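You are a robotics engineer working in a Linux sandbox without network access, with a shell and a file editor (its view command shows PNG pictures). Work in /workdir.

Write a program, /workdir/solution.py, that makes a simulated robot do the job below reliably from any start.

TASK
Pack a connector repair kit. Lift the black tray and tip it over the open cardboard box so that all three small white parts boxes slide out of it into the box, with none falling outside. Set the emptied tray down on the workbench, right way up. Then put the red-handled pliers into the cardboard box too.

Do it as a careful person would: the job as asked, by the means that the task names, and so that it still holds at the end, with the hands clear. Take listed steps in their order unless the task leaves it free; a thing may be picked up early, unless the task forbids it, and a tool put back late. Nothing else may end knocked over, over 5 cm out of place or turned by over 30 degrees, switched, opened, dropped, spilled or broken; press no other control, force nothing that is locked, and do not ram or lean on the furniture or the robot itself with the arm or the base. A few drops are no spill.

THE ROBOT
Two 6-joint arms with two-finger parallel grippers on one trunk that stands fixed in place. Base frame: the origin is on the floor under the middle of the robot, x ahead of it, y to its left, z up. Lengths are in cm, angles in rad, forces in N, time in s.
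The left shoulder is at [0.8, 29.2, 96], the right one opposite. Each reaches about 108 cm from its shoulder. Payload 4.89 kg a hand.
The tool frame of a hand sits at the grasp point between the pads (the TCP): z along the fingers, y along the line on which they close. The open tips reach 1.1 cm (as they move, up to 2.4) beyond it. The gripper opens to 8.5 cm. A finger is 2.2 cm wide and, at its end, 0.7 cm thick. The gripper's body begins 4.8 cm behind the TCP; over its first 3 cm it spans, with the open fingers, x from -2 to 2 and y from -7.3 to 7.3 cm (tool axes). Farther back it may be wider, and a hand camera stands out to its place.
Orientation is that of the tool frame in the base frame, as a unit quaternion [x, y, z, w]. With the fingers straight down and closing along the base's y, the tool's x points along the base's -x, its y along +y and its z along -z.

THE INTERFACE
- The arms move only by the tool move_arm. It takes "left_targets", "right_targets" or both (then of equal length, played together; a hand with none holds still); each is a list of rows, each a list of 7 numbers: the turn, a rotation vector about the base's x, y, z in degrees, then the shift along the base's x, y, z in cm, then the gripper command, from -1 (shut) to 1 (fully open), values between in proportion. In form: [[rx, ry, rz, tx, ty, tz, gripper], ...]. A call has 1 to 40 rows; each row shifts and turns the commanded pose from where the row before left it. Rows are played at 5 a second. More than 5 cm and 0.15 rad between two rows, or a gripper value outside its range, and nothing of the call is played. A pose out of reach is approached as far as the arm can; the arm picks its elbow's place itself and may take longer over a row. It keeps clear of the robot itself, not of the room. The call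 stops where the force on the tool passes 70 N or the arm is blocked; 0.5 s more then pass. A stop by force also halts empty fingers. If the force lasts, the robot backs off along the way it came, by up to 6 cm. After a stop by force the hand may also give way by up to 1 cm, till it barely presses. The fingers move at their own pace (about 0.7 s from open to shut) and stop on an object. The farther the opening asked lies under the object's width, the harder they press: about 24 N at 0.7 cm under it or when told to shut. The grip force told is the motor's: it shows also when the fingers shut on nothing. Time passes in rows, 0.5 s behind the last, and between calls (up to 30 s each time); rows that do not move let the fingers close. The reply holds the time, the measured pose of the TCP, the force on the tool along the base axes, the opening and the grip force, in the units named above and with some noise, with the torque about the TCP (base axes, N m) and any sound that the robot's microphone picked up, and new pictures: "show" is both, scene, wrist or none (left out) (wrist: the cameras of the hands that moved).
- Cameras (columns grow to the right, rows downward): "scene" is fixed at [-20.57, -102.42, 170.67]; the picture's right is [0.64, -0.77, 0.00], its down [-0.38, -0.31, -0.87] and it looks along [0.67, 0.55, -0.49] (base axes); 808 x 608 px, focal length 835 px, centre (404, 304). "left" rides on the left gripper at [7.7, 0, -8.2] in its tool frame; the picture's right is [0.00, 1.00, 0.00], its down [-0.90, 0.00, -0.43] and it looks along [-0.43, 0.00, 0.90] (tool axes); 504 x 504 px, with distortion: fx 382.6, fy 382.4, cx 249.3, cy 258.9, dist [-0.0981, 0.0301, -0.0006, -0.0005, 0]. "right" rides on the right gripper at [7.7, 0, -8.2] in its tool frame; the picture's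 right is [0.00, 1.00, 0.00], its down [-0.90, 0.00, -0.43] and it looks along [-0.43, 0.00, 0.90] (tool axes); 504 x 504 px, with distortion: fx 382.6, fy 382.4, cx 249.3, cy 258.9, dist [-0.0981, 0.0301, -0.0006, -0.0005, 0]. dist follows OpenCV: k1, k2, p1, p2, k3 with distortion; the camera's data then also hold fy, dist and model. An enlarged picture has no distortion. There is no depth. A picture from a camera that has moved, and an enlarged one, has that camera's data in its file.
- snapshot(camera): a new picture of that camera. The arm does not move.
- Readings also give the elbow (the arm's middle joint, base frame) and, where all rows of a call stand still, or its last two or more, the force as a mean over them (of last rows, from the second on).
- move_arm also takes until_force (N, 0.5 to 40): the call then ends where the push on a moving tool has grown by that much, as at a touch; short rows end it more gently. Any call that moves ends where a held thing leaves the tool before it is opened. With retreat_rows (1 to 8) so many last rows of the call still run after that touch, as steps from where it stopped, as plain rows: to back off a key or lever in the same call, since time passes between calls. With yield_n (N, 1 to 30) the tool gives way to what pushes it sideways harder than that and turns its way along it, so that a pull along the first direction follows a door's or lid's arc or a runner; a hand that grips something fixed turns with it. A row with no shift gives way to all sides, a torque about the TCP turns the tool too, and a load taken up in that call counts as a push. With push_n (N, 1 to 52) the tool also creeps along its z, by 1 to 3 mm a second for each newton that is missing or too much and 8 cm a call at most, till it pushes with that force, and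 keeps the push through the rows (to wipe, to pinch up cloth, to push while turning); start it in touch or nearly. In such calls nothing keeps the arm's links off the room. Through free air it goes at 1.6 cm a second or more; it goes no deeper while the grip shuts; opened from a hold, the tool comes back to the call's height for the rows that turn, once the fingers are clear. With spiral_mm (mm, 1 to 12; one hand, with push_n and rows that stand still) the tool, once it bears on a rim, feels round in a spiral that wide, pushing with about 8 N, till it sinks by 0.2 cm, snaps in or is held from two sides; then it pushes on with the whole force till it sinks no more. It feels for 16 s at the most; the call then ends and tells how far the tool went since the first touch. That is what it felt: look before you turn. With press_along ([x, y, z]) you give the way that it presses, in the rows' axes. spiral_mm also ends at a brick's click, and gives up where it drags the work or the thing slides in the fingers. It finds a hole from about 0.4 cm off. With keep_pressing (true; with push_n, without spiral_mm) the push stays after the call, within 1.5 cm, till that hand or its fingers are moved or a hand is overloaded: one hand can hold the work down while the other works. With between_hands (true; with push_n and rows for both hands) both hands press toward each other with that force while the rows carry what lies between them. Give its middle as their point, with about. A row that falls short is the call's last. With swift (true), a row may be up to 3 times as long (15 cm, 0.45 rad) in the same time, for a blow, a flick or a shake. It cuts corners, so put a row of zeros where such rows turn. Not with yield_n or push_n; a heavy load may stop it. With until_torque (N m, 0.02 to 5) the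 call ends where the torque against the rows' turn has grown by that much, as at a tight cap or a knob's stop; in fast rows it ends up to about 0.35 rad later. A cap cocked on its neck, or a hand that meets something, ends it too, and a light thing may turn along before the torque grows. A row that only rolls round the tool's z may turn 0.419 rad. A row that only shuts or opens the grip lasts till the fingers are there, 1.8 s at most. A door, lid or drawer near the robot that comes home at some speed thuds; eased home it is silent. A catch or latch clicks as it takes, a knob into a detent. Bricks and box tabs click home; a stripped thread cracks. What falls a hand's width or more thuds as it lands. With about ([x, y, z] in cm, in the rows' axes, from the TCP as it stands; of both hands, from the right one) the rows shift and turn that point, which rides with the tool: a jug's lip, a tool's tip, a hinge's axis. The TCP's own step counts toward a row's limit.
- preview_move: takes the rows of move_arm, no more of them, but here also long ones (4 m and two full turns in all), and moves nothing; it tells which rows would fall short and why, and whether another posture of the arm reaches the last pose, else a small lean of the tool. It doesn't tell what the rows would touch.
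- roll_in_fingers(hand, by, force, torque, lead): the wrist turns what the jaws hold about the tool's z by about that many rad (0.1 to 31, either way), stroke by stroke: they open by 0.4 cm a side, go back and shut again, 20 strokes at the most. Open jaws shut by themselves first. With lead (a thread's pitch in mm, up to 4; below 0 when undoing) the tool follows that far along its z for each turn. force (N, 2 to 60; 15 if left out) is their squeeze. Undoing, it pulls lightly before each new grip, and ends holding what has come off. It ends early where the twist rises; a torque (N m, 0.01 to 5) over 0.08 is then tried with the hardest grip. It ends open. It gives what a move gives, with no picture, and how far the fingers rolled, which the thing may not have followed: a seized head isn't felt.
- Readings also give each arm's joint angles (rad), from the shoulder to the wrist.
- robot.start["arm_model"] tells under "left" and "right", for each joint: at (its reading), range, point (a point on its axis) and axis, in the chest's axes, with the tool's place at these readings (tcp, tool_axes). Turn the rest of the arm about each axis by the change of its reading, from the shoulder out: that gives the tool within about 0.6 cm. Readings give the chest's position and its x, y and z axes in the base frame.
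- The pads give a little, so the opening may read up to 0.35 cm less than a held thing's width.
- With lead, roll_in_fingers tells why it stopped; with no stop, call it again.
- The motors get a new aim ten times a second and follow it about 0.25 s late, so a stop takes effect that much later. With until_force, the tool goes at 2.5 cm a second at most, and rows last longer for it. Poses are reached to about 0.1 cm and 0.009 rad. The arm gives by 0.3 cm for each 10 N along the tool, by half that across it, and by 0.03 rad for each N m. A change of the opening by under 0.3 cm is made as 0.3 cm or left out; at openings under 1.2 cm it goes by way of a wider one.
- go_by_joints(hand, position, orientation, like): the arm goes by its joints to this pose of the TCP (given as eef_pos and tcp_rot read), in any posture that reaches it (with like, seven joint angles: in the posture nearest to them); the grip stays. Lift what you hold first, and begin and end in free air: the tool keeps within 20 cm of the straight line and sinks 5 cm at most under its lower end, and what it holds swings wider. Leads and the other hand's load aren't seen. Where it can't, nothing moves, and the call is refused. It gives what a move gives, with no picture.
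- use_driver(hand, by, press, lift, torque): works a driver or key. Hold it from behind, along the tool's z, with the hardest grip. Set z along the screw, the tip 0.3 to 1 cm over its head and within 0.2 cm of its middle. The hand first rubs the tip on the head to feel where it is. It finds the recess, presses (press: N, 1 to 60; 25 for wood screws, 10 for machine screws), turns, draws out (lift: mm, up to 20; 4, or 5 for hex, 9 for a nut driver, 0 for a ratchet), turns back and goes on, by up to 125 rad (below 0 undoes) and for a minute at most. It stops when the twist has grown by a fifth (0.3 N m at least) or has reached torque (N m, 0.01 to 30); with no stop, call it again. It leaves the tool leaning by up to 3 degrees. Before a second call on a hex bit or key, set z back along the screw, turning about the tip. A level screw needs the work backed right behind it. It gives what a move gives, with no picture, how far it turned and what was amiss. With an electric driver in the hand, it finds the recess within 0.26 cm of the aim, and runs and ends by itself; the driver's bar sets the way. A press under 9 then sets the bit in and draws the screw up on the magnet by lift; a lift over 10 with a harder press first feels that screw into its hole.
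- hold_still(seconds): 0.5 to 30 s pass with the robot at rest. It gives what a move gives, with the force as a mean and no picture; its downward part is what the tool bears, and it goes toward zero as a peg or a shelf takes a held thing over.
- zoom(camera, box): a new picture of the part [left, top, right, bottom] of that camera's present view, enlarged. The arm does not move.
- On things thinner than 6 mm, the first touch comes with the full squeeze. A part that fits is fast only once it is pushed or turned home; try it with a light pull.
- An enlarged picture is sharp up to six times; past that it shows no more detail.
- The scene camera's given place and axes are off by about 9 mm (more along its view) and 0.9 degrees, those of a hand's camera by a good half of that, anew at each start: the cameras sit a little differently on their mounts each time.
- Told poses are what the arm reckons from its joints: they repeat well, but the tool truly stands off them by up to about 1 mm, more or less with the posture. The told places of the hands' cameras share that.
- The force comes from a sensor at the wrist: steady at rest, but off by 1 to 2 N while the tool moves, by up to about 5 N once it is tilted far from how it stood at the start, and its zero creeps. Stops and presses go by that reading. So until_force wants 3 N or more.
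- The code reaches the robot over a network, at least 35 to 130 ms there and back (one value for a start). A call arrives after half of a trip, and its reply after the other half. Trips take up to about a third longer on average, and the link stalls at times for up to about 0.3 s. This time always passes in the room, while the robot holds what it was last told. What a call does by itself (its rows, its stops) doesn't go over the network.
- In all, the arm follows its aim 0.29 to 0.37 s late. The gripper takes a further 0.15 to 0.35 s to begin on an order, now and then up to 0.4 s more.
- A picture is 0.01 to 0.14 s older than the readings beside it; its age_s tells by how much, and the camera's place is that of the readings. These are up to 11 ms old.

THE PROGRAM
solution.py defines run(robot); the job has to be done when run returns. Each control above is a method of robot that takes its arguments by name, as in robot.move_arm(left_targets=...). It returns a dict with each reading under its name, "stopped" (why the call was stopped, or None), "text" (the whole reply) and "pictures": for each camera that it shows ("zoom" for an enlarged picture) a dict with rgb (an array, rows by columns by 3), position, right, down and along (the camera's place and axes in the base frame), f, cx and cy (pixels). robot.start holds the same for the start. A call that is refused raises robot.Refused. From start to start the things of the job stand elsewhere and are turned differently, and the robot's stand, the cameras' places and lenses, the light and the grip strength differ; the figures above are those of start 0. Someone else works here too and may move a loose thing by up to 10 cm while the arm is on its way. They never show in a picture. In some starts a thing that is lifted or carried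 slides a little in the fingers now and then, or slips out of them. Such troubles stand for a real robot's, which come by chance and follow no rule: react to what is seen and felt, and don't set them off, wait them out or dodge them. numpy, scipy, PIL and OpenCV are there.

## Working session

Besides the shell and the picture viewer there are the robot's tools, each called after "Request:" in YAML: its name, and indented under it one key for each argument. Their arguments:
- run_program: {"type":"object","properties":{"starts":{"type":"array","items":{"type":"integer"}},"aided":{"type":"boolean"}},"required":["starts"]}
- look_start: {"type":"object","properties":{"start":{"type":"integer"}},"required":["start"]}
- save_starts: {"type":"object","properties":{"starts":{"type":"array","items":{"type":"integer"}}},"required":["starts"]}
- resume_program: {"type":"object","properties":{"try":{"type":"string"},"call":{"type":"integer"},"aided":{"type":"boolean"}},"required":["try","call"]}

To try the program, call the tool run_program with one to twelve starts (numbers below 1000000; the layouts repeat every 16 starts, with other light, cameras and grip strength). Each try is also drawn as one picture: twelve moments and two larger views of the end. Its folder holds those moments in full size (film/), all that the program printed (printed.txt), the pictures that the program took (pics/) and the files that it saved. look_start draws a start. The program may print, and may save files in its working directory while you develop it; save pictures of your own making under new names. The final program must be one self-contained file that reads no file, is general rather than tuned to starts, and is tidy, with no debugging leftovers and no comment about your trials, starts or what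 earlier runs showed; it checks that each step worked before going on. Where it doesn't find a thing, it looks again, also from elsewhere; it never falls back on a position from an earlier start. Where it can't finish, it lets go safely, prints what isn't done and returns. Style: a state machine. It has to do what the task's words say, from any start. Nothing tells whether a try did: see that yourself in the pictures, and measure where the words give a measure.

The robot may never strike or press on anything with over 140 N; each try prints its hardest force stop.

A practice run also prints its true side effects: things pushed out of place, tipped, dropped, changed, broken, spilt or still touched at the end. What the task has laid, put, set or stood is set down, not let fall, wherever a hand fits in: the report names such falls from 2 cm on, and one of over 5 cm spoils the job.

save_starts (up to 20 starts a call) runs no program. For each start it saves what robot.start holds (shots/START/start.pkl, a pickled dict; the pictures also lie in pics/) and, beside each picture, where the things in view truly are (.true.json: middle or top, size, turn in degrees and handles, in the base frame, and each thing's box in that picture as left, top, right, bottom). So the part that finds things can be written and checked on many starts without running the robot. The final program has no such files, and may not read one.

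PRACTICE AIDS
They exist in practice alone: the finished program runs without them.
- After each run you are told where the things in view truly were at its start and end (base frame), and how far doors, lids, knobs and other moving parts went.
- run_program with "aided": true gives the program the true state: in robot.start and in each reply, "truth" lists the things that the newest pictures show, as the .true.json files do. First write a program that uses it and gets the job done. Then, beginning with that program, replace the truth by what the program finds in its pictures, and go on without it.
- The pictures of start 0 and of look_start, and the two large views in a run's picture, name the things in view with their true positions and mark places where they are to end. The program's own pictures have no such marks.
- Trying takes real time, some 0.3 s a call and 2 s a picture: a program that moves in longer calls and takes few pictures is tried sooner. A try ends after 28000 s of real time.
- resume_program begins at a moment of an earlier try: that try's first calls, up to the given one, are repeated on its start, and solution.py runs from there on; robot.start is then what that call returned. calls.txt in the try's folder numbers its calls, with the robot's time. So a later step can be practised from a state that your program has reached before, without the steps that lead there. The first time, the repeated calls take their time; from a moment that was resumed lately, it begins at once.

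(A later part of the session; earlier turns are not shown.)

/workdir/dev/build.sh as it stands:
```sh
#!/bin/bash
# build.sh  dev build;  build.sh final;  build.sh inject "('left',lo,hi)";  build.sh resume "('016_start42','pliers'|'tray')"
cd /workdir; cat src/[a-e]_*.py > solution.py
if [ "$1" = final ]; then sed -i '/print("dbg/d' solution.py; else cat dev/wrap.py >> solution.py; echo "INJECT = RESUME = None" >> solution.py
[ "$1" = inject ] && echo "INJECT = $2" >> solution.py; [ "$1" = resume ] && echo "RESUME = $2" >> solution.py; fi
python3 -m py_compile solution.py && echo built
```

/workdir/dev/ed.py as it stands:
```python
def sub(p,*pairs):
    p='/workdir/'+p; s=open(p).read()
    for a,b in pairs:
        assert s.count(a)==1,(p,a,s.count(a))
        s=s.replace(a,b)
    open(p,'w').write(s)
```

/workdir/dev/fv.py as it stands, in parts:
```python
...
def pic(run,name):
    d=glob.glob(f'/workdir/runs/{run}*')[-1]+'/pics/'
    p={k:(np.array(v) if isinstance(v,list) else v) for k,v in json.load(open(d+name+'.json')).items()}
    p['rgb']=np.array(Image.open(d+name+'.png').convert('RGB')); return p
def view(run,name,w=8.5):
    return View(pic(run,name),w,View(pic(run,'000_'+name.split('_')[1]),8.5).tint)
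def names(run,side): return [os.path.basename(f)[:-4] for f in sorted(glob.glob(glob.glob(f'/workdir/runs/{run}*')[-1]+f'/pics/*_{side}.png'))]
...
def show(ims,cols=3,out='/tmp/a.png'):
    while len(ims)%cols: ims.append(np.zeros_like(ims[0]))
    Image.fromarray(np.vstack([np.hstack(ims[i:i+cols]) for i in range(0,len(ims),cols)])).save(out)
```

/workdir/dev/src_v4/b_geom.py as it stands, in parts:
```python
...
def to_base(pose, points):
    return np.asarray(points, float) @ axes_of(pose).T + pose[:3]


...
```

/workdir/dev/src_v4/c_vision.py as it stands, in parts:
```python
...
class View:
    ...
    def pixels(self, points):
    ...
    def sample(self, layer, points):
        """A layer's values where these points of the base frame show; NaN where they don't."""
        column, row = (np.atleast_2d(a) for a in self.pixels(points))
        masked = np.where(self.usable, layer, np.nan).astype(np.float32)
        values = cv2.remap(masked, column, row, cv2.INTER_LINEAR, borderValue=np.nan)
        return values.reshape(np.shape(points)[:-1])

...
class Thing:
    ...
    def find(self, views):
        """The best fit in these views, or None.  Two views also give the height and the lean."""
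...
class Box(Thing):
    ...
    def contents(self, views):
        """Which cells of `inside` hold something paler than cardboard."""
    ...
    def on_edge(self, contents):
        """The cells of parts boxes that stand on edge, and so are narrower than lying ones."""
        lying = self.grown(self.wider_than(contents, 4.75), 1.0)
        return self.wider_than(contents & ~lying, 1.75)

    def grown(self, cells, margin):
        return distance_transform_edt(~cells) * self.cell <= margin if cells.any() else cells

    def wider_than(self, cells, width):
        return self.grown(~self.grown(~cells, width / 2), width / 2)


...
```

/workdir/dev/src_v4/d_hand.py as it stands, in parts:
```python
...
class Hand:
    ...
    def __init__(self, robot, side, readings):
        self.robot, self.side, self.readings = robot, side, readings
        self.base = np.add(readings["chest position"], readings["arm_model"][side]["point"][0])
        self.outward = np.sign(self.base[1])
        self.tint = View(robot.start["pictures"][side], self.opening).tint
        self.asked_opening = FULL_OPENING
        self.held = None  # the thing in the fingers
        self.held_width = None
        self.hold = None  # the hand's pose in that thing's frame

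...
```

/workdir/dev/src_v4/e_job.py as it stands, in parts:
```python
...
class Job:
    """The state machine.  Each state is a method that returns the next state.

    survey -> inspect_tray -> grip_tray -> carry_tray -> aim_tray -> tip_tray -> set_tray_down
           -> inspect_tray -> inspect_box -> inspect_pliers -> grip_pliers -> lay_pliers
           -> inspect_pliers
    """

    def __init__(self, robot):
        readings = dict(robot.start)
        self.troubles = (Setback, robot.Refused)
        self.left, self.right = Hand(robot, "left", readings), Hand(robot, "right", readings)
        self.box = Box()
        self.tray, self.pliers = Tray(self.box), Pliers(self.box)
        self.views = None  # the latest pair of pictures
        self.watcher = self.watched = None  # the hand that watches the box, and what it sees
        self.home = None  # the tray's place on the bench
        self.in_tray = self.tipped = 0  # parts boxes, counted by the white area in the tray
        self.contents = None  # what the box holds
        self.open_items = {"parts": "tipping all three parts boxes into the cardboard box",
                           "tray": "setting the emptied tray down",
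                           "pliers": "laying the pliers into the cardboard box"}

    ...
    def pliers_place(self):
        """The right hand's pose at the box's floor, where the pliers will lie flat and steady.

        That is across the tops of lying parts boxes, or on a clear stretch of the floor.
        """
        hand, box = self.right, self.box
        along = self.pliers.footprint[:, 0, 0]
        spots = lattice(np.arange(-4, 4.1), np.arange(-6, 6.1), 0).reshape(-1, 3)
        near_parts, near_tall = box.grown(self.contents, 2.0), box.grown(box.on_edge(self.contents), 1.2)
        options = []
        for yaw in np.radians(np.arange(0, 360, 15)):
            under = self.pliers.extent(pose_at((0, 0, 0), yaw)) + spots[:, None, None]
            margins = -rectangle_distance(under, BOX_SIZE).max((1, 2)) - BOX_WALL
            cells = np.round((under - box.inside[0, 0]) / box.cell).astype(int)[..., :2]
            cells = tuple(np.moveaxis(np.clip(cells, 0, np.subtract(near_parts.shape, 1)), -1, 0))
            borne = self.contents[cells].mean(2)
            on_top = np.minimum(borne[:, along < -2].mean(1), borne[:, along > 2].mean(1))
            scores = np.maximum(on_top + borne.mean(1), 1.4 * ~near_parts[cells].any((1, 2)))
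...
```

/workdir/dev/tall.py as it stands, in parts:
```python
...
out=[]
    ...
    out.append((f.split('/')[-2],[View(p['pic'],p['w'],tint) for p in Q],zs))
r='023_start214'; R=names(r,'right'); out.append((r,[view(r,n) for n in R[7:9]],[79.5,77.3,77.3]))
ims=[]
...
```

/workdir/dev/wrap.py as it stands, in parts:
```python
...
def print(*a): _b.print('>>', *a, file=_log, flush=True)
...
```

View /tmp/a.png

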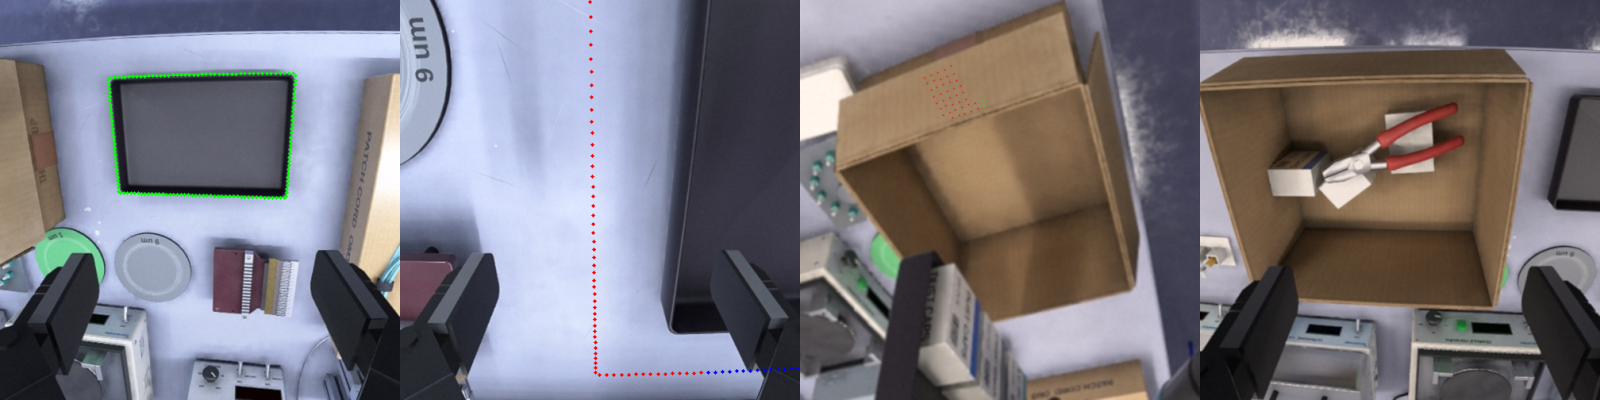

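```bash
cd /workdir/dev; python3 - <<'EOF'
from fv import *
np.set_printoptions(precision=2,suppress=True,linewidth=200)
run='028_start232'; R=names(run,'right')
V=[view(run,n) for n in R[7:9]]; b=Box(); b.state=b.find(V).state; c=b.contents(V); e=b.on_edge(c); print(b.state,c.sum()/16,e.sum()/16)
ims=[]
for v in V:
    im=cv2.resize(v.picture['rgb'],None,fx=2,fy=2)
    for m,col in((c,(0,255,0)),(e,(255,0,0))):
        for x,y in zip(*v.pixels(to_base(b.state,b.inside[::3,::3][m[::3,::3]]))): cv2.circle(im,(int(2*y*0+2*x),int(2*y)),1,col,-1)
    ims.append(im[40:540,250:750])
show(ims,2)
EOF
```

```text
[78.08 -5.17 75.    0.    0.    1.6   0.  ] 98.0 21.0625
```

View /tmp/a.png

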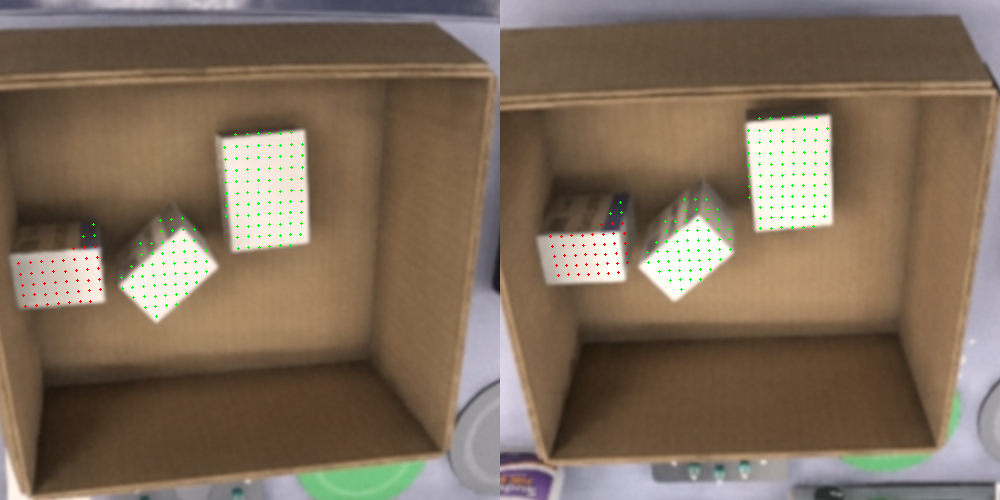

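```bash
cd /workdir/dev; cat > tall2.py <<'EOF'
exec(open('tall.py').read().split("ims=[]")[0])
out.pop()
for d in sorted(glob.glob('/workdir/runs/02[2378]_*')):
    r=d.split('/')[-1]; R=names(r,'right')
    for i in range(5,len(R)-1):
        P=[pic(r,n) for n in R[i:i+2]]
        if all(abs(p['position'][2]-132)<0.5 for p in P) and abs(abs(P[0]['position'][1]-P[1]['position'][1])-12)<0.5: break
    else: print('none',r); continue
    out.append((r,[view(r,n) for n in R[i:i+2]],{'023_start214':[79.3,77.3,77.3],'028_start232':[79.3,79.3,77.3]}.get(r,[77.3]*3)))
res=[]
for r,V,zs in out:
    b=Box(); b.state=b.find(V).state; c=b.contents(V); P=to_base(b.state,b.inside)
    dim=np.fmax.reduce([v.sample(v.dim,P) for v in V]); row=[]
    for cut,w in ((9,4.75),(9,5.0),(9,5.25),(0.3,4.25),(0.3,4.5),(0.45,4.25),(0.45,4.5),(0.45,4.75),(0.6,4.75)):
        top=c&(dim<np.nanmedian(dim[c])+cut)
        row.append(b.wider_than(c&~b.grown(b.wider_than(top,w),1.0),1.75).sum()/16)
    n=sum(z>78 for z in zs)
    if n or max(row)>0: print(r,n,np.array(row))
print(len(out))
EOF
python3 tall2.py
```

```text
none 022_start200
none 022_start201
none 022_start202
none 022_start203
none 022_start204
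none 022_start205
none 022_start206
none 022_start207
none 022_start208
none 022_start209
none 022_start210
none 022_start211
none 023_start212
none 023_start213
none 023_start214
none 023_start215
none 023_start216
none 023_start217
none 023_start218
none 023_start219
none 023_start220
none 023_start221
none 023_start222
none 023_start223
none 027_start201
none 027_start213
none 027_start216
none 028_start224
none 028_start225
none 028_start226
none 028_start227
none 028_start228
none 028_start229
none 028_start230
none 028_start231
none 028_start232
none 028_start233
none 028_start234
none 028_start235
014_start15 0 [ 0.    0.    0.    0.   41.19  0.    0.    0.    0.  ]
015_start29 3 [71.88 71.88 71.88 71.88 71.88 71.88 71.88 71.88 71.88]
016_start39 0 [ 0.    0.    0.   43.12 43.12  0.    0.    0.    0.  ]
016_start43 1 [26.88 26.88 26.88 26.88 26.88 26.88 26.88 26.88 26.88]
017_start52 1 [20.5  20.5  20.5  20.81 20.81 20.81 20.81 20.81 20.81]
39
```

```bash
cd /workdir/dev; sed -i "s/if all(abs(p\['position'\]\[2\]-132)<0.5 for p in P).*/if all(p['position'][2]>127 and abs(p['position'][1]+5)<13 for p in P): break/" tall2.py; python3 tall2.py | tail -12
```

```text
none 023_start220
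none 028_start235
014_start15 0 [ 0.    0.    0.    0.   41.19  0.    0.    0.    0.  ]
015_start29 3 [71.88 71.88 71.88 71.88 71.88 71.88 71.88 71.88 71.88]
016_start39 0 [ 0.    0.    0.   43.12 43.12  0.    0.    0.    0.  ]
016_start43 1 [26.88 26.88 26.88 26.88 26.88 26.88 26.88 26.88 26.88]
017_start52 1 [20.5  20.5  20.5  20.81 20.81 20.81 20.81 20.81 20.81]
022_start210 0 [ 0.   0.   0.  40.5 40.5  0.   0.   0.   0. ]
023_start214 1 [28.69 28.69 28.69 28.69 28.69 28.69 28.69 28.69 28.69]
023_start215 0 [ 0.    0.    0.   46.44 46.44  8.25  9.69 10.25  0.  ]
028_start232 2 [21.06 51.5  51.5  51.5  51.5  51.5  51.5  51.5  51.5 ]
73
```

```bash
cd /workdir/dev; python3 - <<'EOF'
from ed import sub
sub('src/c_vision.py',("self.wider_than(contents, 4.75)","self.wider_than(contents, 5.1)"))
sub('src/e_job.py',
("""        near_parts, near_tall = box.grown(self.contents, 2.0), box.grown(box.on_edge(self.contents), 1.2)
""","""        near_parts = box.grown(self.contents, 2.0)
        near_tall = box.grown(box.on_edge(self.contents), 1.2)
"""),
("""        self.in_tray = self.tipped = 0  # parts boxes, counted by the white area in the tray
""","""        self.in_tray = self.tipped = 0  # parts boxes seen in the tray, and tipped out of it
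"""),
("""           -> inspect_pliers
    \"\"\"
""","""           -> inspect_pliers

    The inspect states check the step before them, and are where the job resumes after a setback.
    \"\"\"
"""))
EOF
cd ..; dev/build.sh final; wc -l solution.py; grep -nE "dbg|open\(|truth|pickle|import|print\(" solution.py; awk 'length>104{print FILENAME": "FNR}' solution.py; python3 - <<'EOF'
import ast,re
s=open('/workdir/solution.py').read(); t=ast.parse(s)
defs=[n.name for n in ast.walk(t) if isinstance(n,(ast.FunctionDef,ast.ClassDef))]+[x.id for n in t.body if isinstance(n,ast.Assign) for g in n.targets for x in ast.walk(g) if isinstance(x,ast.Name)]
print('unused:',[d for d in defs if len(re.findall(r'\b'+d+r'\b',s))<2])
EOF
```

```text
built
1141 solution.py
12:from collections import Counter, namedtuple
13:from itertools import product
15:import cv2
16:import numpy as np
17:from scipy.ndimage import distance_transform_edt
18:from scipy.spatial.transform import Rotation
840:                print(f"{state.__name__}: {trouble}")
845:        print("Not done: " + "; ".join(self.open_items.values()) if self.open_items else "Done.")
868:                print(f"withdraw: {trouble}")
unused: []
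```

Request:
run_program:
  starts: [236,237,238,239,240,241,242,243,244,245,246,247]
  aided: false

```text
start 236: the program ran to its end; ended at 226 s after 144 calls; force stops 0; side effects: none; picture: runs/029_start236/film.png
truly, at the start (base frame, cm): black tray middle [82.0, 25.0, 76.5], turned -90.0 degrees; open cardboard box middle [83.7, -10.2, 83.0], turned -90.0 degrees; parts box middle [82.0, 31.5, 77.1], turned 0.0 degrees; parts box middle [82.0, 25.0, 77.1], turned 0.0 degrees; parts box middle [82.0, 18.5, 77.1], turned 0.0 degrees; workbench top [82.5, -32.0, 75.0], turned -90.0 degrees; pliers middle [83.8, -61.8, 75.8], turned 171.0 degrees
truly, at the end (base frame, cm): black tray middle [82.2, 24.3, 76.5], turned -90.0 degrees; open cardboard box middle [83.8, -10.2, 83.0], turned -90.0 degrees; parts box middle [83.1, -4.1, 77.3], turned 180.0 degrees; parts box middle [83.3, -10.8, 77.3], turned -178.0 degrees; parts box middle [83.6, -18.1, 77.3], turned 168.0 degrees; workbench top [82.5, -32.0, 75.0], turned -90.0 degrees; pliers middle [84.5, -11.2, 79.9], turned 90.0 degrees
truly, parts that move: ferrule polisher power switch turns from 0 (shut) to 48 (open) degrees: -0 at the start, -0 to -0 on the way, -0 at the end; ferrule polisher start button slides from 0 (shut) to 3 (open) mm: -0 at the start, -0 to -0 on the way, -0 at the end; temperature controller heat dial turns from 0 (shut) to 240 (open) degrees: 80 at the start, 80 to 80 on the way, 80 at the end; temperature controller heater switch turns from 0 (shut) to 48 (open) degrees: -0 at the start, -0 to -0 on the way, -0 at the end; temperature controller power switch turns from 0 (shut) to 48 (open) degrees: -0 at the start, -0 to -0 on the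 way, -0 at the end; ferrule polisher time dial turns from 0 (shut) to 160 (open) degrees: 0 at the start, 0 to 0 on the way, 0 at the end; polisher platen turns from 0 (shut) to 360 (open) degrees: -0 at the start, -0 to -0 on the way, -0 at the end; water spray bottle trigger turns from 0 (shut) to 20 (open) degrees: -0 at the start, -0 to -0 on the way, -0 at the end
carry_tray: the tray slipped out of the fingers
grip_pliers: the pliers slipped out of the fingers
lay_pliers: the pliers slipped out of the fingers
grip_pliers: the pliers slipped out of the fingers
Done.

start 237: the program ran to its end; ended at 133 s after 74 calls; force stops 0; side effects: none; picture: runs/029_start237/film.png
truly, at the start (base frame, cm): black tray middle [72.0, 35.0, 76.5], turned -90.0 degrees; open cardboard box middle [73.7, -0.2, 83.0], turned -90.0 degrees; parts box middle [72.0, 41.5, 77.1], turned 0.0 degrees; parts box middle [72.0, 35.0, 77.1], turned 0.0 degrees; parts box middle [72.0, 28.5, 77.1], turned 0.0 degrees; workbench top [72.5, -22.0, 75.0], turned -90.0 degrees; pliers middle [80.9, -46.5, 75.8], turned 98.0 degrees
truly, at the end (base frame, cm): black tray middle [71.7, 35.6, 76.5], turned -90.0 degrees; open cardboard box middle [73.6, -0.3, 83.0], turned -90.0 degrees; parts box middle [69.3, 6.6, 77.3], turned 179.0 degrees; parts box middle [72.1, 1.0, 77.3], turned 180.0 degrees; parts box middle [71.9, -7.2, 77.3], turned 175.0 degrees; workbench top [72.5, -22.0, 75.0], turned -90.0 degrees; pliers middle [71.7, -1.2, 79.9], turned 89.0 degrees
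truly, parts that move: water spray bottle trigger turns from 0 (shut) to 20 (open) degrees: -0 at the start, -0 to -0 on the way, -0 at the end; ferrule polisher power switch turns from 0 (shut) to 48 (open) degrees: -0 at the start, -0 to -0 on the way, -0 at the end; ferrule polisher start button slides from 0 (shut) to 3 (open) mm: -0 at the start, -0 to -0 on the way, -0 at the end; temperature controller heat dial turns from 0 (shut) to 240 (open) degrees: 80 at the start, 80 to 80 on the way, 80 at the end; temperature controller heater switch turns from 0 (shut) to 48 (open) degrees: -0 at the start, -0 to -0 on the way, -0 at the end; temperature controller power switch turns from 0 (shut) to 48 (open) degrees: -0 at the start, -0 to -0 on the way, -0 at the end; ferrule polisher time dial turns from 0 (shut) to 160 (open) degrees: 0 at the start, 0 to 0 on the way, 0 at the end; polisher platen turns from 0 (shut) to 360 (open) degrees: -0 at the start, -0 to -0 on the way, -0 at the end
Done.

start 238: the program ran to its end; ended at 135 s after 75 calls; force stops 0; side effects: none; picture: runs/029_start238/film.png
truly, at the start (base frame, cm): black tray middle [72.0, 30.0, 76.5], turned -90.0 degrees; open cardboard box middle [73.7, -5.2, 83.0], turned -90.0 degrees; parts box middle [72.0, 36.5, 77.1], turned 0.0 degrees; parts box middle [72.0, 30.0, 77.1], turned 0.0 degrees; parts box middle [72.0, 23.5, 77.1], turned 0.0 degrees; workbench top [72.5, -27.0, 75.0], turned -90.0 degrees; pliers middle [67.7, -55.4, 75.8], turned -58.0 degrees
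truly, at the end (base frame, cm): black tray middle [71.1, 30.0, 76.5], turned -90.0 degrees; open cardboard box middle [73.4, -5.4, 83.0], turned -90.0 degrees; parts box middle [73.3, 2.5, 77.3], turned 175.0 degrees; parts box middle [71.7, -4.8, 77.3], turned -175.0 degrees; parts box middle [70.8, -10.8, 77.3], turned 176.0 degrees; workbench top [72.5, -27.0, 75.0], turned -90.0 degrees; pliers middle [71.4, -4.5, 79.9], turned -87.0 degrees
truly, parts that move: water spray bottle trigger turns from 0 (shut) to 20 (open) degrees: -0 at the start, -0 to -0 on the way, -0 at the end; ferrule polisher power switch turns from 0 (shut) to 48 (open) degrees: -0 at the start, -0 to -0 on the way, -0 at the end; ferrule polisher start button slides from 0 (shut) to 3 (open) mm: -0 at the start, -0 to -0 on the way, -0 at the end; temperature controller heat dial turns from 0 (shut) to 240 (open) degrees: 80 at the start, 80 to 80 on the way, 80 at the end; temperature controller heater switch turns from 0 (shut) to 48 (open) degrees: -0 at the start, -0 to -0 on the way, -0 at the end; temperature controller power switch turns from 0 (shut) to 48 (open) degrees: -0 at the start, -0 to -0 on the way, -0 at the end; ferrule polisher time dial turns from 0 (shut) to 160 (open) degrees: 0 at the start, 0 to 0 on the way, 0 at the end; polisher platen turns from 0 (shut) to 360 (open) degrees: -0 at the start, -0 to -0 on the way, -0 at the end
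Done.

start 239: the program ran to its end; ended at 161 s after 92 calls; force stops 0; side effects: none; picture: runs/029_start239/film.png
truly, at the start (base frame, cm): black tray middle [72.0, 30.0, 76.5], turned -90.0 degrees; open cardboard box middle [73.7, -5.2, 83.0], turned -90.0 degrees; parts box middle [72.0, 36.5, 77.1], turned 0.0 degrees; parts box middle [72.0, 30.0, 77.1], turned 0.0 degrees; parts box middle [72.0, 23.5, 77.1], turned 0.0 degrees; workbench top [72.5, -27.0, 75.0], turned -90.0 degrees; pliers middle [70.3, -31.0, 75.8], turned 117.0 degrees
truly, at the end (base frame, cm): black tray middle [71.6, 30.2, 76.5], turned -90.0 degrees; open cardboard box middle [73.9, -5.2, 83.0], turned -90.0 degrees; parts box middle [71.5, 2.3, 77.3], turned -180.0 degrees; parts box middle [71.7, -4.1, 77.3], turned -180.0 degrees; parts box middle [71.7, -10.6, 77.3], turned 180.0 degrees; workbench top [72.5, -27.0, 75.0], turned -90.0 degrees; pliers middle [73.3, -3.6, 79.9], turned 90.0 degrees
truly, parts that move: water spray bottle trigger turns from 0 (shut) to 20 (open) degrees: -0 at the start, -0 to -0 on the way, -0 at the end; ferrule polisher power switch turns from 0 (shut) to 48 (open) degrees: -0 at the start, -0 to -0 on the way, -0 at the end; ferrule polisher start button slides from 0 (shut) to 3 (open) mm: -0 at the start, -0 to -0 on the way, -0 at the end; ferrule polisher time dial turns from 0 (shut) to 160 (open) degrees: 0 at the start, 0 to 0 on the way, 0 at the end; temperature controller heat dial turns from 0 (shut) to 240 (open) degrees: 80 at the start, 80 to 80 on the way, 80 at the end; temperature controller heater switch turns from 0 (shut) to 48 (open) degrees: -0 at the start, -0 to -0 on the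 way, -0 at the end; temperature controller power switch turns from 0 (shut) to 48 (open) degrees: -0 at the start, -0 to -0 on the way, -0 at the end; polisher platen turns from 0 (shut) to 360 (open) degrees: -0 at the start, -0 to -0 on the way, -0 at the end
lay_pliers: the pliers slipped out of the fingers
Done.

start 240: the program ran to its end; ended at 238 s after 143 calls; force stops 0; side effects: none; picture: runs/029_start240/film.png
truly, at the start (base frame, cm): black tray middle [77.0, 30.0, 76.5], turned -90.0 degrees; open cardboard box middle [78.7, -5.2, 83.0], turned -90.0 degrees; parts box middle [77.0, 36.5, 77.1], turned 0.0 degrees; parts box middle [77.0, 30.0, 77.1], turned 0.0 degrees; parts box middle [77.0, 23.5, 77.1], turned 0.0 degrees; workbench top [77.5, -27.0, 75.0], turned -90.0 degrees; pliers middle [82.4, -56.9, 75.8], turned -135.0 degrees
truly, at the end (base frame, cm): black tray middle [77.2, 29.8, 76.5], turned -90.0 degrees; open cardboard box middle [78.0, -4.9, 83.0], turned -90.0 degrees; parts box middle [76.3, -0.6, 77.3], turned -176.0 degrees; parts box middle [77.6, -6.9, 77.3], turned 177.0 degrees; parts box middle [74.0, -12.6, 77.3], turned 176.0 degrees; workbench top [77.5, -27.0, 75.0], turned -90.0 degrees; pliers middle [75.3, -6.7, 79.9], turned -104.0 degrees
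truly, parts that move: water spray bottle trigger turns from 0 (shut) to 20 (open) degrees: -0 at the start, -0 to -0 on the way, -0 at the end; ferrule polisher power switch turns from 0 (shut) to 48 (open) degrees: -0 at the start, -0 to -0 on the way, -0 at the end; ferrule polisher start button slides from 0 (shut) to 3 (open) mm: -0 at the start, -0 to -0 on the way, -0 at the end; ferrule polisher time dial turns from 0 (shut) to 160 (open) degrees: 0 at the start, 0 to 0 on the way, 0 at the end; temperature controller heat dial turns from 0 (shut) to 240 (open) degrees: 80 at the start, 80 to 80 on the way, 80 at the end; temperature controller heater switch turns from 0 (shut) to 48 (open) degrees: -0 at the start, -0 to -0 on the way, -0 at the end; temperature controller power switch turns from 0 (shut) to 48 (open) degrees: -0 at the start, -0 to -0 on the way, -0 at the end; polisher platen turns from 0 (shut) to 360 (open) degrees: -0 at the start, -0 to -0 on the way, -0 at the end
grip_tray: the tray slipped out of the fingers
set_tray_down: the tray slipped out of the fingers
lay_pliers: the pliers slipped out of the fingers
lay_pliers: the pliers slipped out of the fingers
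Done.

start 241: the program ran to its end; ended at 166 s after 92 calls; force stops 0; side effects: none; picture: runs/029_start241/film.png
truly, at the start (base frame, cm): black tray middle [82.0, 30.0, 76.5], turned -90.0 degrees; open cardboard box middle [83.7, -5.2, 83.0], turned -90.0 degrees; parts box middle [82.0, 36.5, 77.1], turned 0.0 degrees; parts box middle [82.0, 30.0, 77.1], turned 0.0 degrees; parts box middle [82.0, 23.5, 77.1], turned 0.0 degrees; workbench top [82.5, -27.0, 75.0], turned -90.0 degrees; pliers middle [81.9, -31.7, 75.8], turned 74.0 degrees
truly, at the end (base frame, cm): black tray middle [82.1, 29.4, 76.5], turned -91.0 degrees; open cardboard box middle [83.8, -5.3, 83.0], turned -90.0 degrees; parts box middle [81.4, 0.9, 77.3], turned -178.0 degrees; parts box middle [81.7, -5.3, 77.3], turned 174.0 degrees; parts box middle [81.7, -15.1, 77.3], turned -176.0 degrees; workbench top [82.5, -27.0, 75.0], turned -90.0 degrees; pliers middle [82.1, -4.2, 79.9], turned 90.0 degrees
truly, parts that move: ferrule polisher power switch turns from 0 (shut) to 48 (open) degrees: -0 at the start, -0 to -0 on the way, -0 at the end; ferrule polisher start button slides from 0 (shut) to 3 (open) mm: -0 at the start, -0 to -0 on the way, -0 at the end; temperature controller heat dial turns from 0 (shut) to 240 (open) degrees: 80 at the start, 80 to 80 on the way, 80 at the end; temperature controller heater switch turns from 0 (shut) to 48 (open) degrees: -0 at the start, -0 to -0 on the way, -0 at the end; temperature controller power switch turns from 0 (shut) to 48 (open) degrees: -0 at the start, -0 to -0 on the way, -0 at the end; ferrule polisher time dial turns from 0 (shut) to 160 (open) degrees: 0 at the start, 0 to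 0 on the way, 0 at the end; polisher platen turns from 0 (shut) to 360 (open) degrees: -0 at the start, -0 to -0 on the way, -0 at the end; water spray bottle trigger turns from 0 (shut) to 20 (open) degrees: -0 at the start, -0 to -0 on the way, -0 at the end
set_tray_down: the tray slipped out of the fingers
Done.

start 242: the program ran to its end; ended at 191 s after 112 calls; force stops 0; side effects: pliers on the floor; picture: runs/029_start242/film.png
truly, at the start (base frame, cm): black tray middle [77.0, 25.0, 76.5], turned -90.0 degrees; open cardboard box middle [78.7, -10.2, 83.0], turned -90.0 degrees; parts box middle [77.0, 31.5, 77.1], turned 0.0 degrees; parts box middle [77.0, 25.0, 77.1], turned 0.0 degrees; parts box middle [77.0, 18.5, 77.1], turned 0.0 degrees; workbench top [77.5, -32.0, 75.0], turned -90.0 degrees; pliers middle [81.4, -54.6, 75.8], turned 65.0 degrees
truly, at the end (base frame, cm): black tray middle [77.7, 23.8, 76.5], turned -90.0 degrees; open cardboard box middle [78.6, -10.2, 83.0], turned -90.0 degrees; parts box middle [75.6, -7.7, 77.3], turned -143.0 degrees; parts box middle [77.5, -13.9, 77.3], turned -156.0 degrees; parts box middle [80.9, -19.8, 79.3], turned -82.0 degrees; workbench top [77.5, -32.0, 75.0], turned -90.0 degrees; pliers middle [66.9, -8.2, 0.8], turned -169.0 degrees
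truly, parts that move: water spray bottle trigger turns from 0 (shut) to 20 (open) degrees: -0 at the start, -0 to -0 on the way, -0 at the end; ferrule polisher power switch turns from 0 (shut) to 48 (open) degrees: -0 at the start, -0 to -0 on the way, -0 at the end; ferrule polisher start button slides from 0 (shut) to 3 (open) mm: -0 at the start, -0 to -0 on the way, -0 at the end; ferrule polisher time dial turns from 0 (shut) to 160 (open) degrees: 0 at the start, 0 to 0 on the way, 0 at the end; polisher platen turns from 0 (shut) to 360 (open) degrees: -0 at the start, -0 to -0 on the way, -0 at the end; temperature controller heat dial turns from 0 (shut) to 240 (open) degrees: 80 at the start, 80 to 80 on the way, 80 at the end; temperature controller heater switch turns from 0 (shut) to 48 (open) degrees: -0 at the start, -0 to -0 on the way, -0 at the end; temperature controller power switch turns from 0 (shut) to 48 (open) degrees: -0 at the start, -0 to -0 on the way, -0 at the end
lay_pliers: the pliers slipped out of the fingers
lay_pliers: the pliers slipped out of the fingers
inspect_pliers: found no sign of the pliers
inspect_pliers: found no sign of the pliers
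Not done: laying the pliers into the cardboard box

start 243: the program ran to its end; ended at 136 s after 74 calls; force stops 0; side effects: none; picture: runs/029_start243/film.png
truly, at the start (base frame, cm): black tray middle [77.0, 30.0, 76.5], turned -90.0 degrees; open cardboard box middle [78.7, -5.2, 83.0], turned -90.0 degrees; parts box middle [77.0, 36.5, 77.1], turned 0.0 degrees; parts box middle [77.0, 30.0, 77.1], turned 0.0 degrees; parts box middle [77.0, 23.5, 77.1], turned 0.0 degrees; workbench top [77.5, -27.0, 75.0], turned -90.0 degrees; pliers middle [68.0, -52.0, 75.8], turned 114.0 degrees
truly, at the end (base frame, cm): black tray middle [75.8, 31.4, 76.5], turned -90.0 degrees; open cardboard box middle [78.8, -5.2, 83.0], turned -90.0 degrees; parts box middle [76.4, 2.3, 77.3], turned 176.0 degrees; parts box middle [76.3, -4.4, 77.3], turned 176.0 degrees; parts box middle [76.0, -10.8, 77.3], turned -180.0 degrees; workbench top [77.5, -27.0, 75.0], turned -90.0 degrees; pliers middle [77.0, -5.0, 79.9], turned 88.0 degrees
truly, parts that move: ferrule polisher power switch turns from 0 (shut) to 48 (open) degrees: -0 at the start, -0 to -0 on the way, -0 at the end; ferrule polisher start button slides from 0 (shut) to 3 (open) mm: -0 at the start, -0 to -0 on the way, -0 at the end; temperature controller heat dial turns from 0 (shut) to 240 (open) degrees: 80 at the start, 80 to 80 on the way, 80 at the end; temperature controller heater switch turns from 0 (shut) to 48 (open) degrees: -0 at the start, -0 to -0 on the way, -0 at the end; temperature controller power switch turns from 0 (shut) to 48 (open) degrees: -0 at the start, -0 to -0 on the way, -0 at the end; ferrule polisher time dial turns from 0 (shut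) to 160 (open) degrees: 0 at the start, 0 to 0 on the way, 0 at the end; polisher platen turns from 0 (shut) to 360 (open) degrees: -0 at the start, -0 to -0 on the way, -0 at the end; water spray bottle trigger turns from 0 (shut) to 20 (open) degrees: -0 at the start, -0 to -0 on the way, -0 at the end
Done.

start 244: the program ran to its end; ended at 325 s after 189 calls; force stops 0; side effects: black tray was dropped, not set down; picture: runs/029_start244/film.png
truly, at the start (base frame, cm): black tray middle [72.0, 30.0, 76.5], turned -90.0 degrees; open cardboard box middle [73.7, -5.2, 83.0], turned -90.0 degrees; parts box middle [72.0, 36.5, 77.1], turned 0.0 degrees; parts box middle [72.0, 30.0, 77.1], turned 0.0 degrees; parts box middle [72.0, 23.5, 77.1], turned 0.0 degrees; workbench top [72.5, -27.0, 75.0], turned -90.0 degrees; pliers middle [77.2, -33.8, 75.8], turned -60.0 degrees
truly, at the end (base frame, cm): black tray middle [72.2, 29.6, 76.5], turned -89.0 degrees; open cardboard box middle [73.6, -5.2, 83.0], turned -90.0 degrees; parts box middle [76.5, 4.9, 77.3], turned 172.0 degrees; parts box middle [74.4, -2.5, 77.3], turned -177.0 degrees; parts box middle [73.4, -11.0, 77.3], turned 175.0 degrees; workbench top [72.5, -27.0, 75.0], turned -90.0 degrees; pliers middle [73.2, -5.0, 79.8], turned -102.0 degrees
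truly, parts that move: water spray bottle trigger turns from 0 (shut) to 20 (open) degrees: -0 at the start, -0 to -0 on the way, -0 at the end; ferrule polisher power switch turns from 0 (shut) to 48 (open) degrees: -0 at the start, -0 to -0 on the way, -0 at the end; ferrule polisher start button slides from 0 (shut) to 3 (open) mm: -0 at the start, -0 to -0 on the way, -0 at the end; ferrule polisher time dial turns from 0 (shut) to 160 (open) degrees: 0 at the start, 0 to 0 on the way, 0 at the end; temperature controller heat dial turns from 0 (shut) to 240 (open) degrees: 80 at the start, 80 to 80 on the way, 80 at the end; temperature controller heater switch turns from 0 (shut) to 48 (open) degrees: -0 at the start, -0 to -0 on the way, -0 at the end; temperature controller power switch turns from 0 (shut) to 48 (open) degrees: -0 at the start, -0 to -0 on the way, -0 at the end; polisher platen turns from 0 (shut) to 360 (open) degrees: -0 at the start, -0 to -0 on the way, -0 at the end
carry_tray: the tray slipped out of the fingers
grip_tray: the tray slipped out of the fingers
set_tray_down: the tray slipped out of the fingers
set_tray_down: the tray slipped out of the fingers
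set_tray_down: the tray slipped out of the fingers
grip_tray: the tray slipped out of the fingers
grip_pliers: a close look did not show the pliers in the same place
Done.

start 245: the program ran to its end; ended at 132 s after 74 calls; force stops 0; side effects: none; picture: runs/029_start245/film.png
truly, at the start (base frame, cm): black tray middle [77.0, 25.0, 76.5], turned -90.0 degrees; open cardboard box middle [78.7, -10.2, 83.0], turned -90.0 degrees; parts box middle [77.0, 31.5, 77.1], turned 0.0 degrees; parts box middle [77.0, 25.0, 77.1], turned 0.0 degrees; parts box middle [77.0, 18.5, 77.1], turned 0.0 degrees; workbench top [77.5, -32.0, 75.0], turned -90.0 degrees; pliers middle [85.8, -32.9, 75.8], turned 171.0 degrees
truly, at the end (base frame, cm): black tray middle [77.1, 24.4, 76.5], turned -90.0 degrees; open cardboard box middle [78.6, -10.2, 83.0], turned -90.0 degrees; parts box middle [77.3, -5.8, 77.3], turned -176.0 degrees; parts box middle [76.8, -12.3, 77.3], turned -172.0 degrees; parts box middle [74.4, -18.3, 77.3], turned -179.0 degrees; workbench top [77.5, -32.0, 75.0], turned -90.0 degrees; pliers middle [77.4, -11.4, 79.9], turned 76.0 degrees
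truly, parts that move: water spray bottle trigger turns from 0 (shut) to 20 (open) degrees: -0 at the start, -0 to -0 on the way, -0 at the end; ferrule polisher power switch turns from 0 (shut) to 48 (open) degrees: -0 at the start, -0 to -0 on the way, -0 at the end; ferrule polisher start button slides from 0 (shut) to 3 (open) mm: -0 at the start, -0 to -0 on the way, -0 at the end; ferrule polisher time dial turns from 0 (shut) to 160 (open) degrees: 0 at the start, 0 to 0 on the way, 0 at the end; temperature controller heat dial turns from 0 (shut) to 240 (open) degrees: 80 at the start, 80 to 80 on the way, 80 at the end; temperature controller heater switch turns from 0 (shut) to 48 (open) degrees: -0 at the start, -0 to -0 on the way, -0 at the end; temperature controller power switch turns from 0 (shut) to 48 (open) degrees: -0 at the start, -0 to -0 on the way, -0 at the end; ultrasonic bath power switch turns from 0 (shut) to 48 (open) degrees: -0 at the start, -0 to -0 on the way, -0 at the end
Done.

start 246: the program ran to its end; ended at 129 s after 74 calls; force stops 0; side effects: none; picture: runs/029_start246/film.png
truly, at the start (base frame, cm): black tray middle [72.0, 35.0, 76.5], turned -90.0 degrees; open cardboard box middle [73.7, -0.2, 83.0], turned -90.0 degrees; parts box middle [72.0, 41.5, 77.1], turned 0.0 degrees; parts box middle [72.0, 35.0, 77.1], turned 0.0 degrees; parts box middle [72.0, 28.5, 77.1], turned 0.0 degrees; workbench top [72.5, -22.0, 75.0], turned -90.0 degrees; pliers middle [72.6, -38.7, 75.8], turned -74.0 degrees
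truly, at the end (base frame, cm): black tray middle [72.0, 35.3, 76.5], turned -90.0 degrees; open cardboard box middle [72.2, 0.1, 83.0], turned -89.0 degrees; parts box middle [70.1, 4.8, 77.3], turned 177.0 degrees; parts box middle [73.4, -1.1, 77.3], turned 179.0 degrees; parts box middle [69.2, -6.8, 77.3], turned 176.0 degrees; workbench top [72.5, -22.0, 75.0], turned -90.0 degrees; pliers middle [68.9, -0.6, 79.8], turned -89.0 degrees
truly, parts that move: water spray bottle trigger turns from 0 (shut) to 20 (open) degrees: -0 at the start, -0 to -0 on the way, -0 at the end; ferrule polisher power switch turns from 0 (shut) to 48 (open) degrees: -0 at the start, -0 to -0 on the way, -0 at the end; ferrule polisher start button slides from 0 (shut) to 3 (open) mm: -0 at the start, -0 to -0 on the way, -0 at the end; ferrule polisher time dial turns from 0 (shut) to 160 (open) degrees: 0 at the start, 0 to 0 on the way, 0 at the end; temperature controller heat dial turns from 0 (shut) to 240 (open) degrees: 80 at the start, 80 to 80 on the way, 80 at the end; temperature controller heater switch turns from 0 (shut) to 48 (open) degrees: -0 at the start, -0 to -0 on the way, -0 at the end; temperature controller power switch turns from 0 (shut) to 48 (open) degrees: -0 at the start, -0 to -0 on the way, -0 at the end; polisher platen turns from 0 (shut) to 360 (open) degrees: -0 at the start, -0 to -0 on the way, -0 at the end
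Done.

start 247: the program ran to its end; ended at 167 s after 93 calls; force stops 0; side effects: none; picture: runs/029_start247/film.png
truly, at the start (base frame, cm): black tray middle [72.0, 30.0, 76.5], turned -90.0 degrees; open cardboard box middle [73.7, -5.2, 83.0], turned -90.0 degrees; parts box middle [72.0, 36.5, 77.1], turned 0.0 degrees; parts box middle [72.0, 30.0, 77.1], turned 0.0 degrees; parts box middle [72.0, 23.5, 77.1], turned 0.0 degrees; workbench top [72.5, -27.0, 75.0], turned -90.0 degrees; pliers middle [77.4, -34.1, 75.8], turned -177.0 degrees
truly, at the end (base frame, cm): black tray middle [72.1, 29.2, 76.5], turned -90.0 degrees; open cardboard box middle [73.9, -5.3, 83.0], turned -90.0 degrees; parts box middle [70.6, -0.2, 77.3], turned -180.0 degrees; parts box middle [70.8, -7.0, 77.3], turned -179.0 degrees; parts box middle [71.0, -13.0, 77.3], turned -180.0 degrees; workbench top [72.5, -27.0, 75.0], turned -90.0 degrees; pliers middle [71.7, -7.1, 79.9], turned 90.0 degrees
truly, parts that move: water spray bottle trigger turns from 0 (shut) to 20 (open) degrees: -0 at the start, -0 to -0 on the way, -0 at the end; ferrule polisher power switch turns from 0 (shut) to 48 (open) degrees: -0 at the start, -0 to -0 on the way, -0 at the end; ferrule polisher start button slides from 0 (shut) to 3 (open) mm: -0 at the start, -0 to -0 on the way, -0 at the end; ferrule polisher time dial turns from 0 (shut) to 160 (open) degrees: 0 at the start, 0 to 0 on the way, 0 at the end; polisher platen turns from 0 (shut) to 360 (open) degrees: -0 at the start, -0 to -0 on the way, -0 at the end; temperature controller heat dial turns from 0 (shut) to 240 (open) degrees: 80 at the start, 80 to 80 on the way, 80 at the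 end; temperature controller heater switch turns from 0 (shut) to 48 (open) degrees: -0 at the start, -0 to -0 on the way, -0 at the end; temperature controller power switch turns from 0 (shut) to 48 (open) degrees: -0 at the start, -0 to -0 on the way, -0 at the end
set_tray_down: the tray slipped out of the fingers
Done.
```

```bash
cd /workdir; cp solution.py dev/solution_v5.py; rm -rf dev/src_v5; cp -r src dev/src_v5; ls runs/029_start242/pics | grep png | tr '\n' ' '; echo; sed -n 52,92p runs/029_start242/calls.txt | tr '\n' ';'; echo; echo; sed -n 19,156p runs/029_start244/calls.txt | sed 's/ s move_arm//; s/ s hold_still/H/; s/ s snapshot/S/' | tr '\n' ';'; ls runs/029_start244/film runs/029_start242/film | tr '\n' ' '
```

```text
000_left.png 000_right.png 000_scene.png 004_right.png 006_right.png 008_right.png 011_right.png 013_left.png 015_left.png 018_left.png 021_left.png 022_right.png 034_right.png 049_left.png 052_left.png 054_right.png 057_right.png 059_left.png 062_right.png 064_right.png 066_right.png 069_right.png 070_left.png 085_right.png 087_right.png 090_right.png 091_left.png 105_right.png 108_right.png 110_right.png 112_right.png 115_right.png 117_right.png 119_right.png 122_right.png 124_right.png 126_right.png 128_right.png 131_right.png 133_right.png 135_right.png 
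52 87.2 s snapshot;53 91.8 s move_arm;54 91.9 s snapshot;55 92.0 s snapshot;56 93.8 s move_arm;57 96.6 s move_arm;58 97.7 s move_arm;59 98.7 s hold_still;60 100.9 s move_arm;61 102.5 s move_arm;62 103.6 s hold_still;63 107.3 s move_arm;64 108.4 s hold_still;65 109.9 s move_arm;66 113.0 s move_arm;67 113.1 s snapshot;68 114.7 s move_arm;69 114.7 s snapshot;70 119.9 s move_arm;71 119.9 s snapshot;72 120.1 s snapshot;73 121.9 s move_arm;74 124.6 s move_arm;75 125.7 s move_arm;76 126.8 s hold_still;77 128.9 s move_arm;78 130.5 s move_arm;79 131.5 s hold_still;80 134.8 s move_arm;81 135.9 s hold_still;82 137.4 s move_arm;83 140.9 s move_arm;84 141.0 s snapshot;85 142.6 s move_arm;86 142.6 s snapshot;87 146.3 s move_arm;88 146.4 s snapshot;89 149.4 s move_arm;90 149.4 s snapshot;91 153.7 s move_arm;92 153.8 s snapshot;

19 26.5;20 29.2;21 30.4;22 31.5H;23 33.2;24 34.8;25 35.9H;26 38.1;27 39.2H;28 40.9;29 42.3;30 46.0;31 46.1S;32 47.9;33 48.0S;34 54.1;35 54.3S;36 54.5S;37 56.7;38 59.4;39 60.6;40 61.7H;41 63.4;42 65.2;43 66.4H;44 67.9;45 70.0;46 73.6;47 73.7S;48 75.5;49 75.6S;50 81.6;51 81.8S;52 82.0S;53 84.2;54 87.0;55 88.1;56 89.2H;57 90.8;58 92.3;59 93.5H;60 101.7;61 101.9S;62 105.9;63 108.6;64 113.2;65 114.3H;66 115.8;67 117.5;68 121.2;69 121.4S;70 123.0;71 123.2S;72 128.5;73 128.9S;74 129.1S;75 130.7;76 133.4;77 134.5;78 135.7H;79 137.2;80 138.8;81 139.9H;82 141.8;83 142.9H;84 144.4;85 145.8;86 149.5;87 149.6S;88 151.4;89 151.5S;90 156.9;91 157.3S;92 157.5S;93 159.6;94 162.4;95 163.6;96 164.7H;97 166.4;98 168.0;99 169.1H;100 170.8;101 172.1H;102 173.7;103 175.2;104 178.9;105 179.3S;106 181.0;107 181.2S;108 186.5;109 186.7S;110 186.9S;111 188.5;112 191.3;113 192.4;114 193.5H;115 195.3;116 196.9;117 198.1H;118 199.6;119 201.7;120 205.4;121 205.6S;122 208.0;123 208.2S;124 214.2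;125 214.4S;126 214.6S;127 216.2;128 218.9;129 220.1;130 221.2H;131 222.8;132 224.3;133 225.4H;134 230.2;135 233.3;136 234.9;137 236.6;138 238.7;139 242.5;140 242.6S;141 244.2;142 244.3S;143 247.7;144 247.8S;145 249.4;146 249.5S;147 253.2;148 253.3S;149 256.1;150 256.2S;151 259.1;152 259.2S;153 261.0;154 261.1S;155 265.4;156 265.5S;runs/029_start242/film: 00_0s.png 01_13s.png 02_30s.png 03_43s.png 04_60s.png 05_71s.png 06_92s.png 07_104s.png 08_127s.png 09_143s.png 10_178s.png 11_191s.png  runs/029_start244/film: 00_0s.png 01_18s.png 02_41s.png 03_59s.png 04_82s.png 05_109s.png 06_131s.png 07_166s.png 08_197s.png 09_233s.png 10_292s.png 11_325s.png 
```

View /workdir/runs/029_start242/film.png

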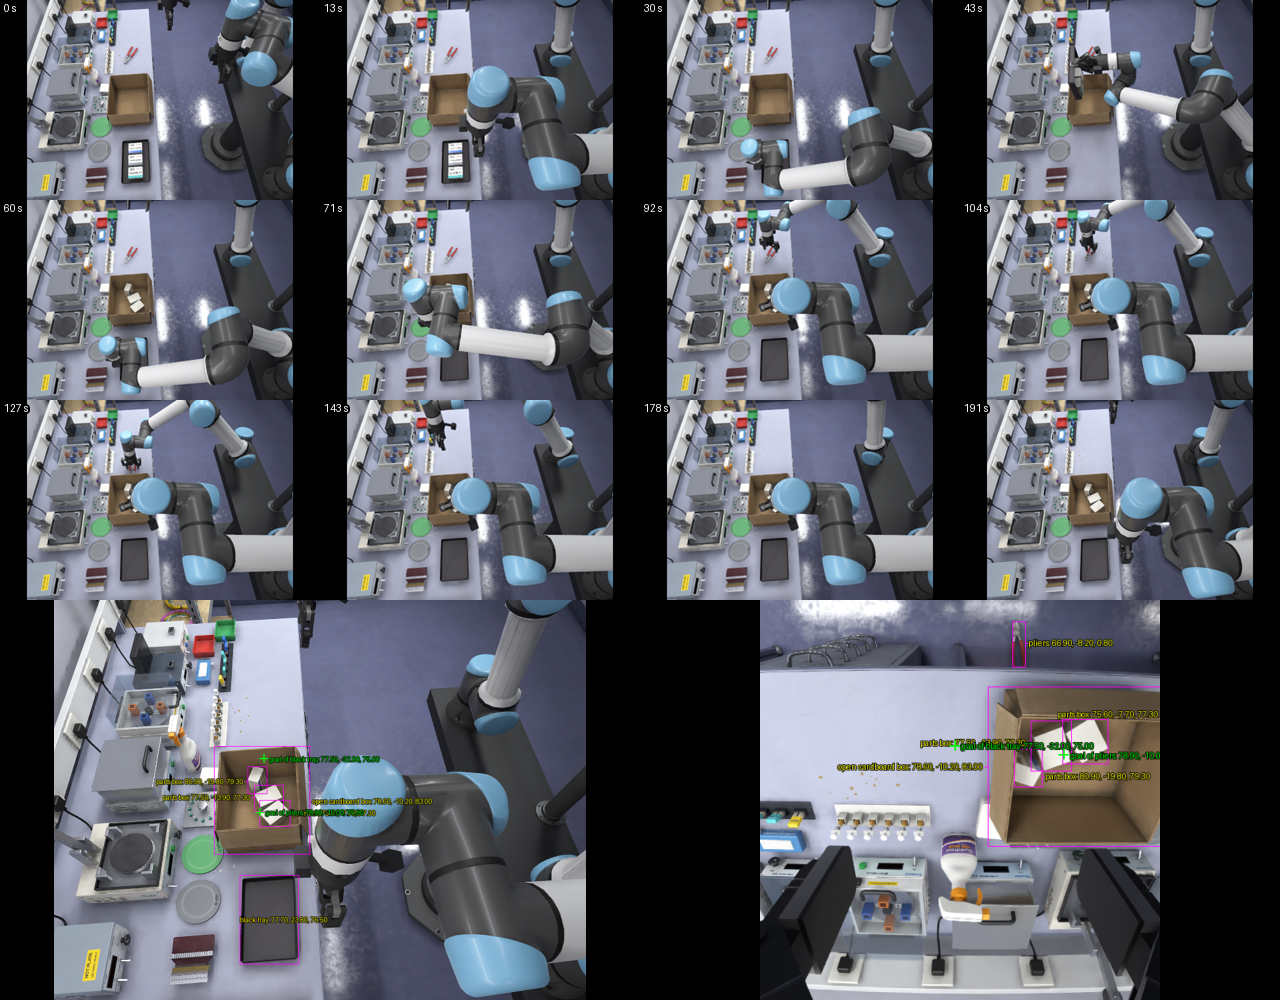

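```bash
cd /workdir; cat > dev/probe.py <<'EOF'
def run(robot):
    s = robot.start
    for h in ("left", "right"):
        print(h, s.get(h + "_eef_pos"), s.get(h + "_gripper_width"), s.get(h + "_wrist_force"))
    print(s.get("stopped"), s.get("heard"))
    for c in ("scene", "left", "right"):
        r = robot.snapshot(camera=c)
    print([(t["name"], t["centre"], t["yaw"], t["tilt"]) for t in r["truth"] if t["name"] in ("pliers", "black tray")])
EOF
cp dev/probe.py solution.py
```

```text
(no output)
```

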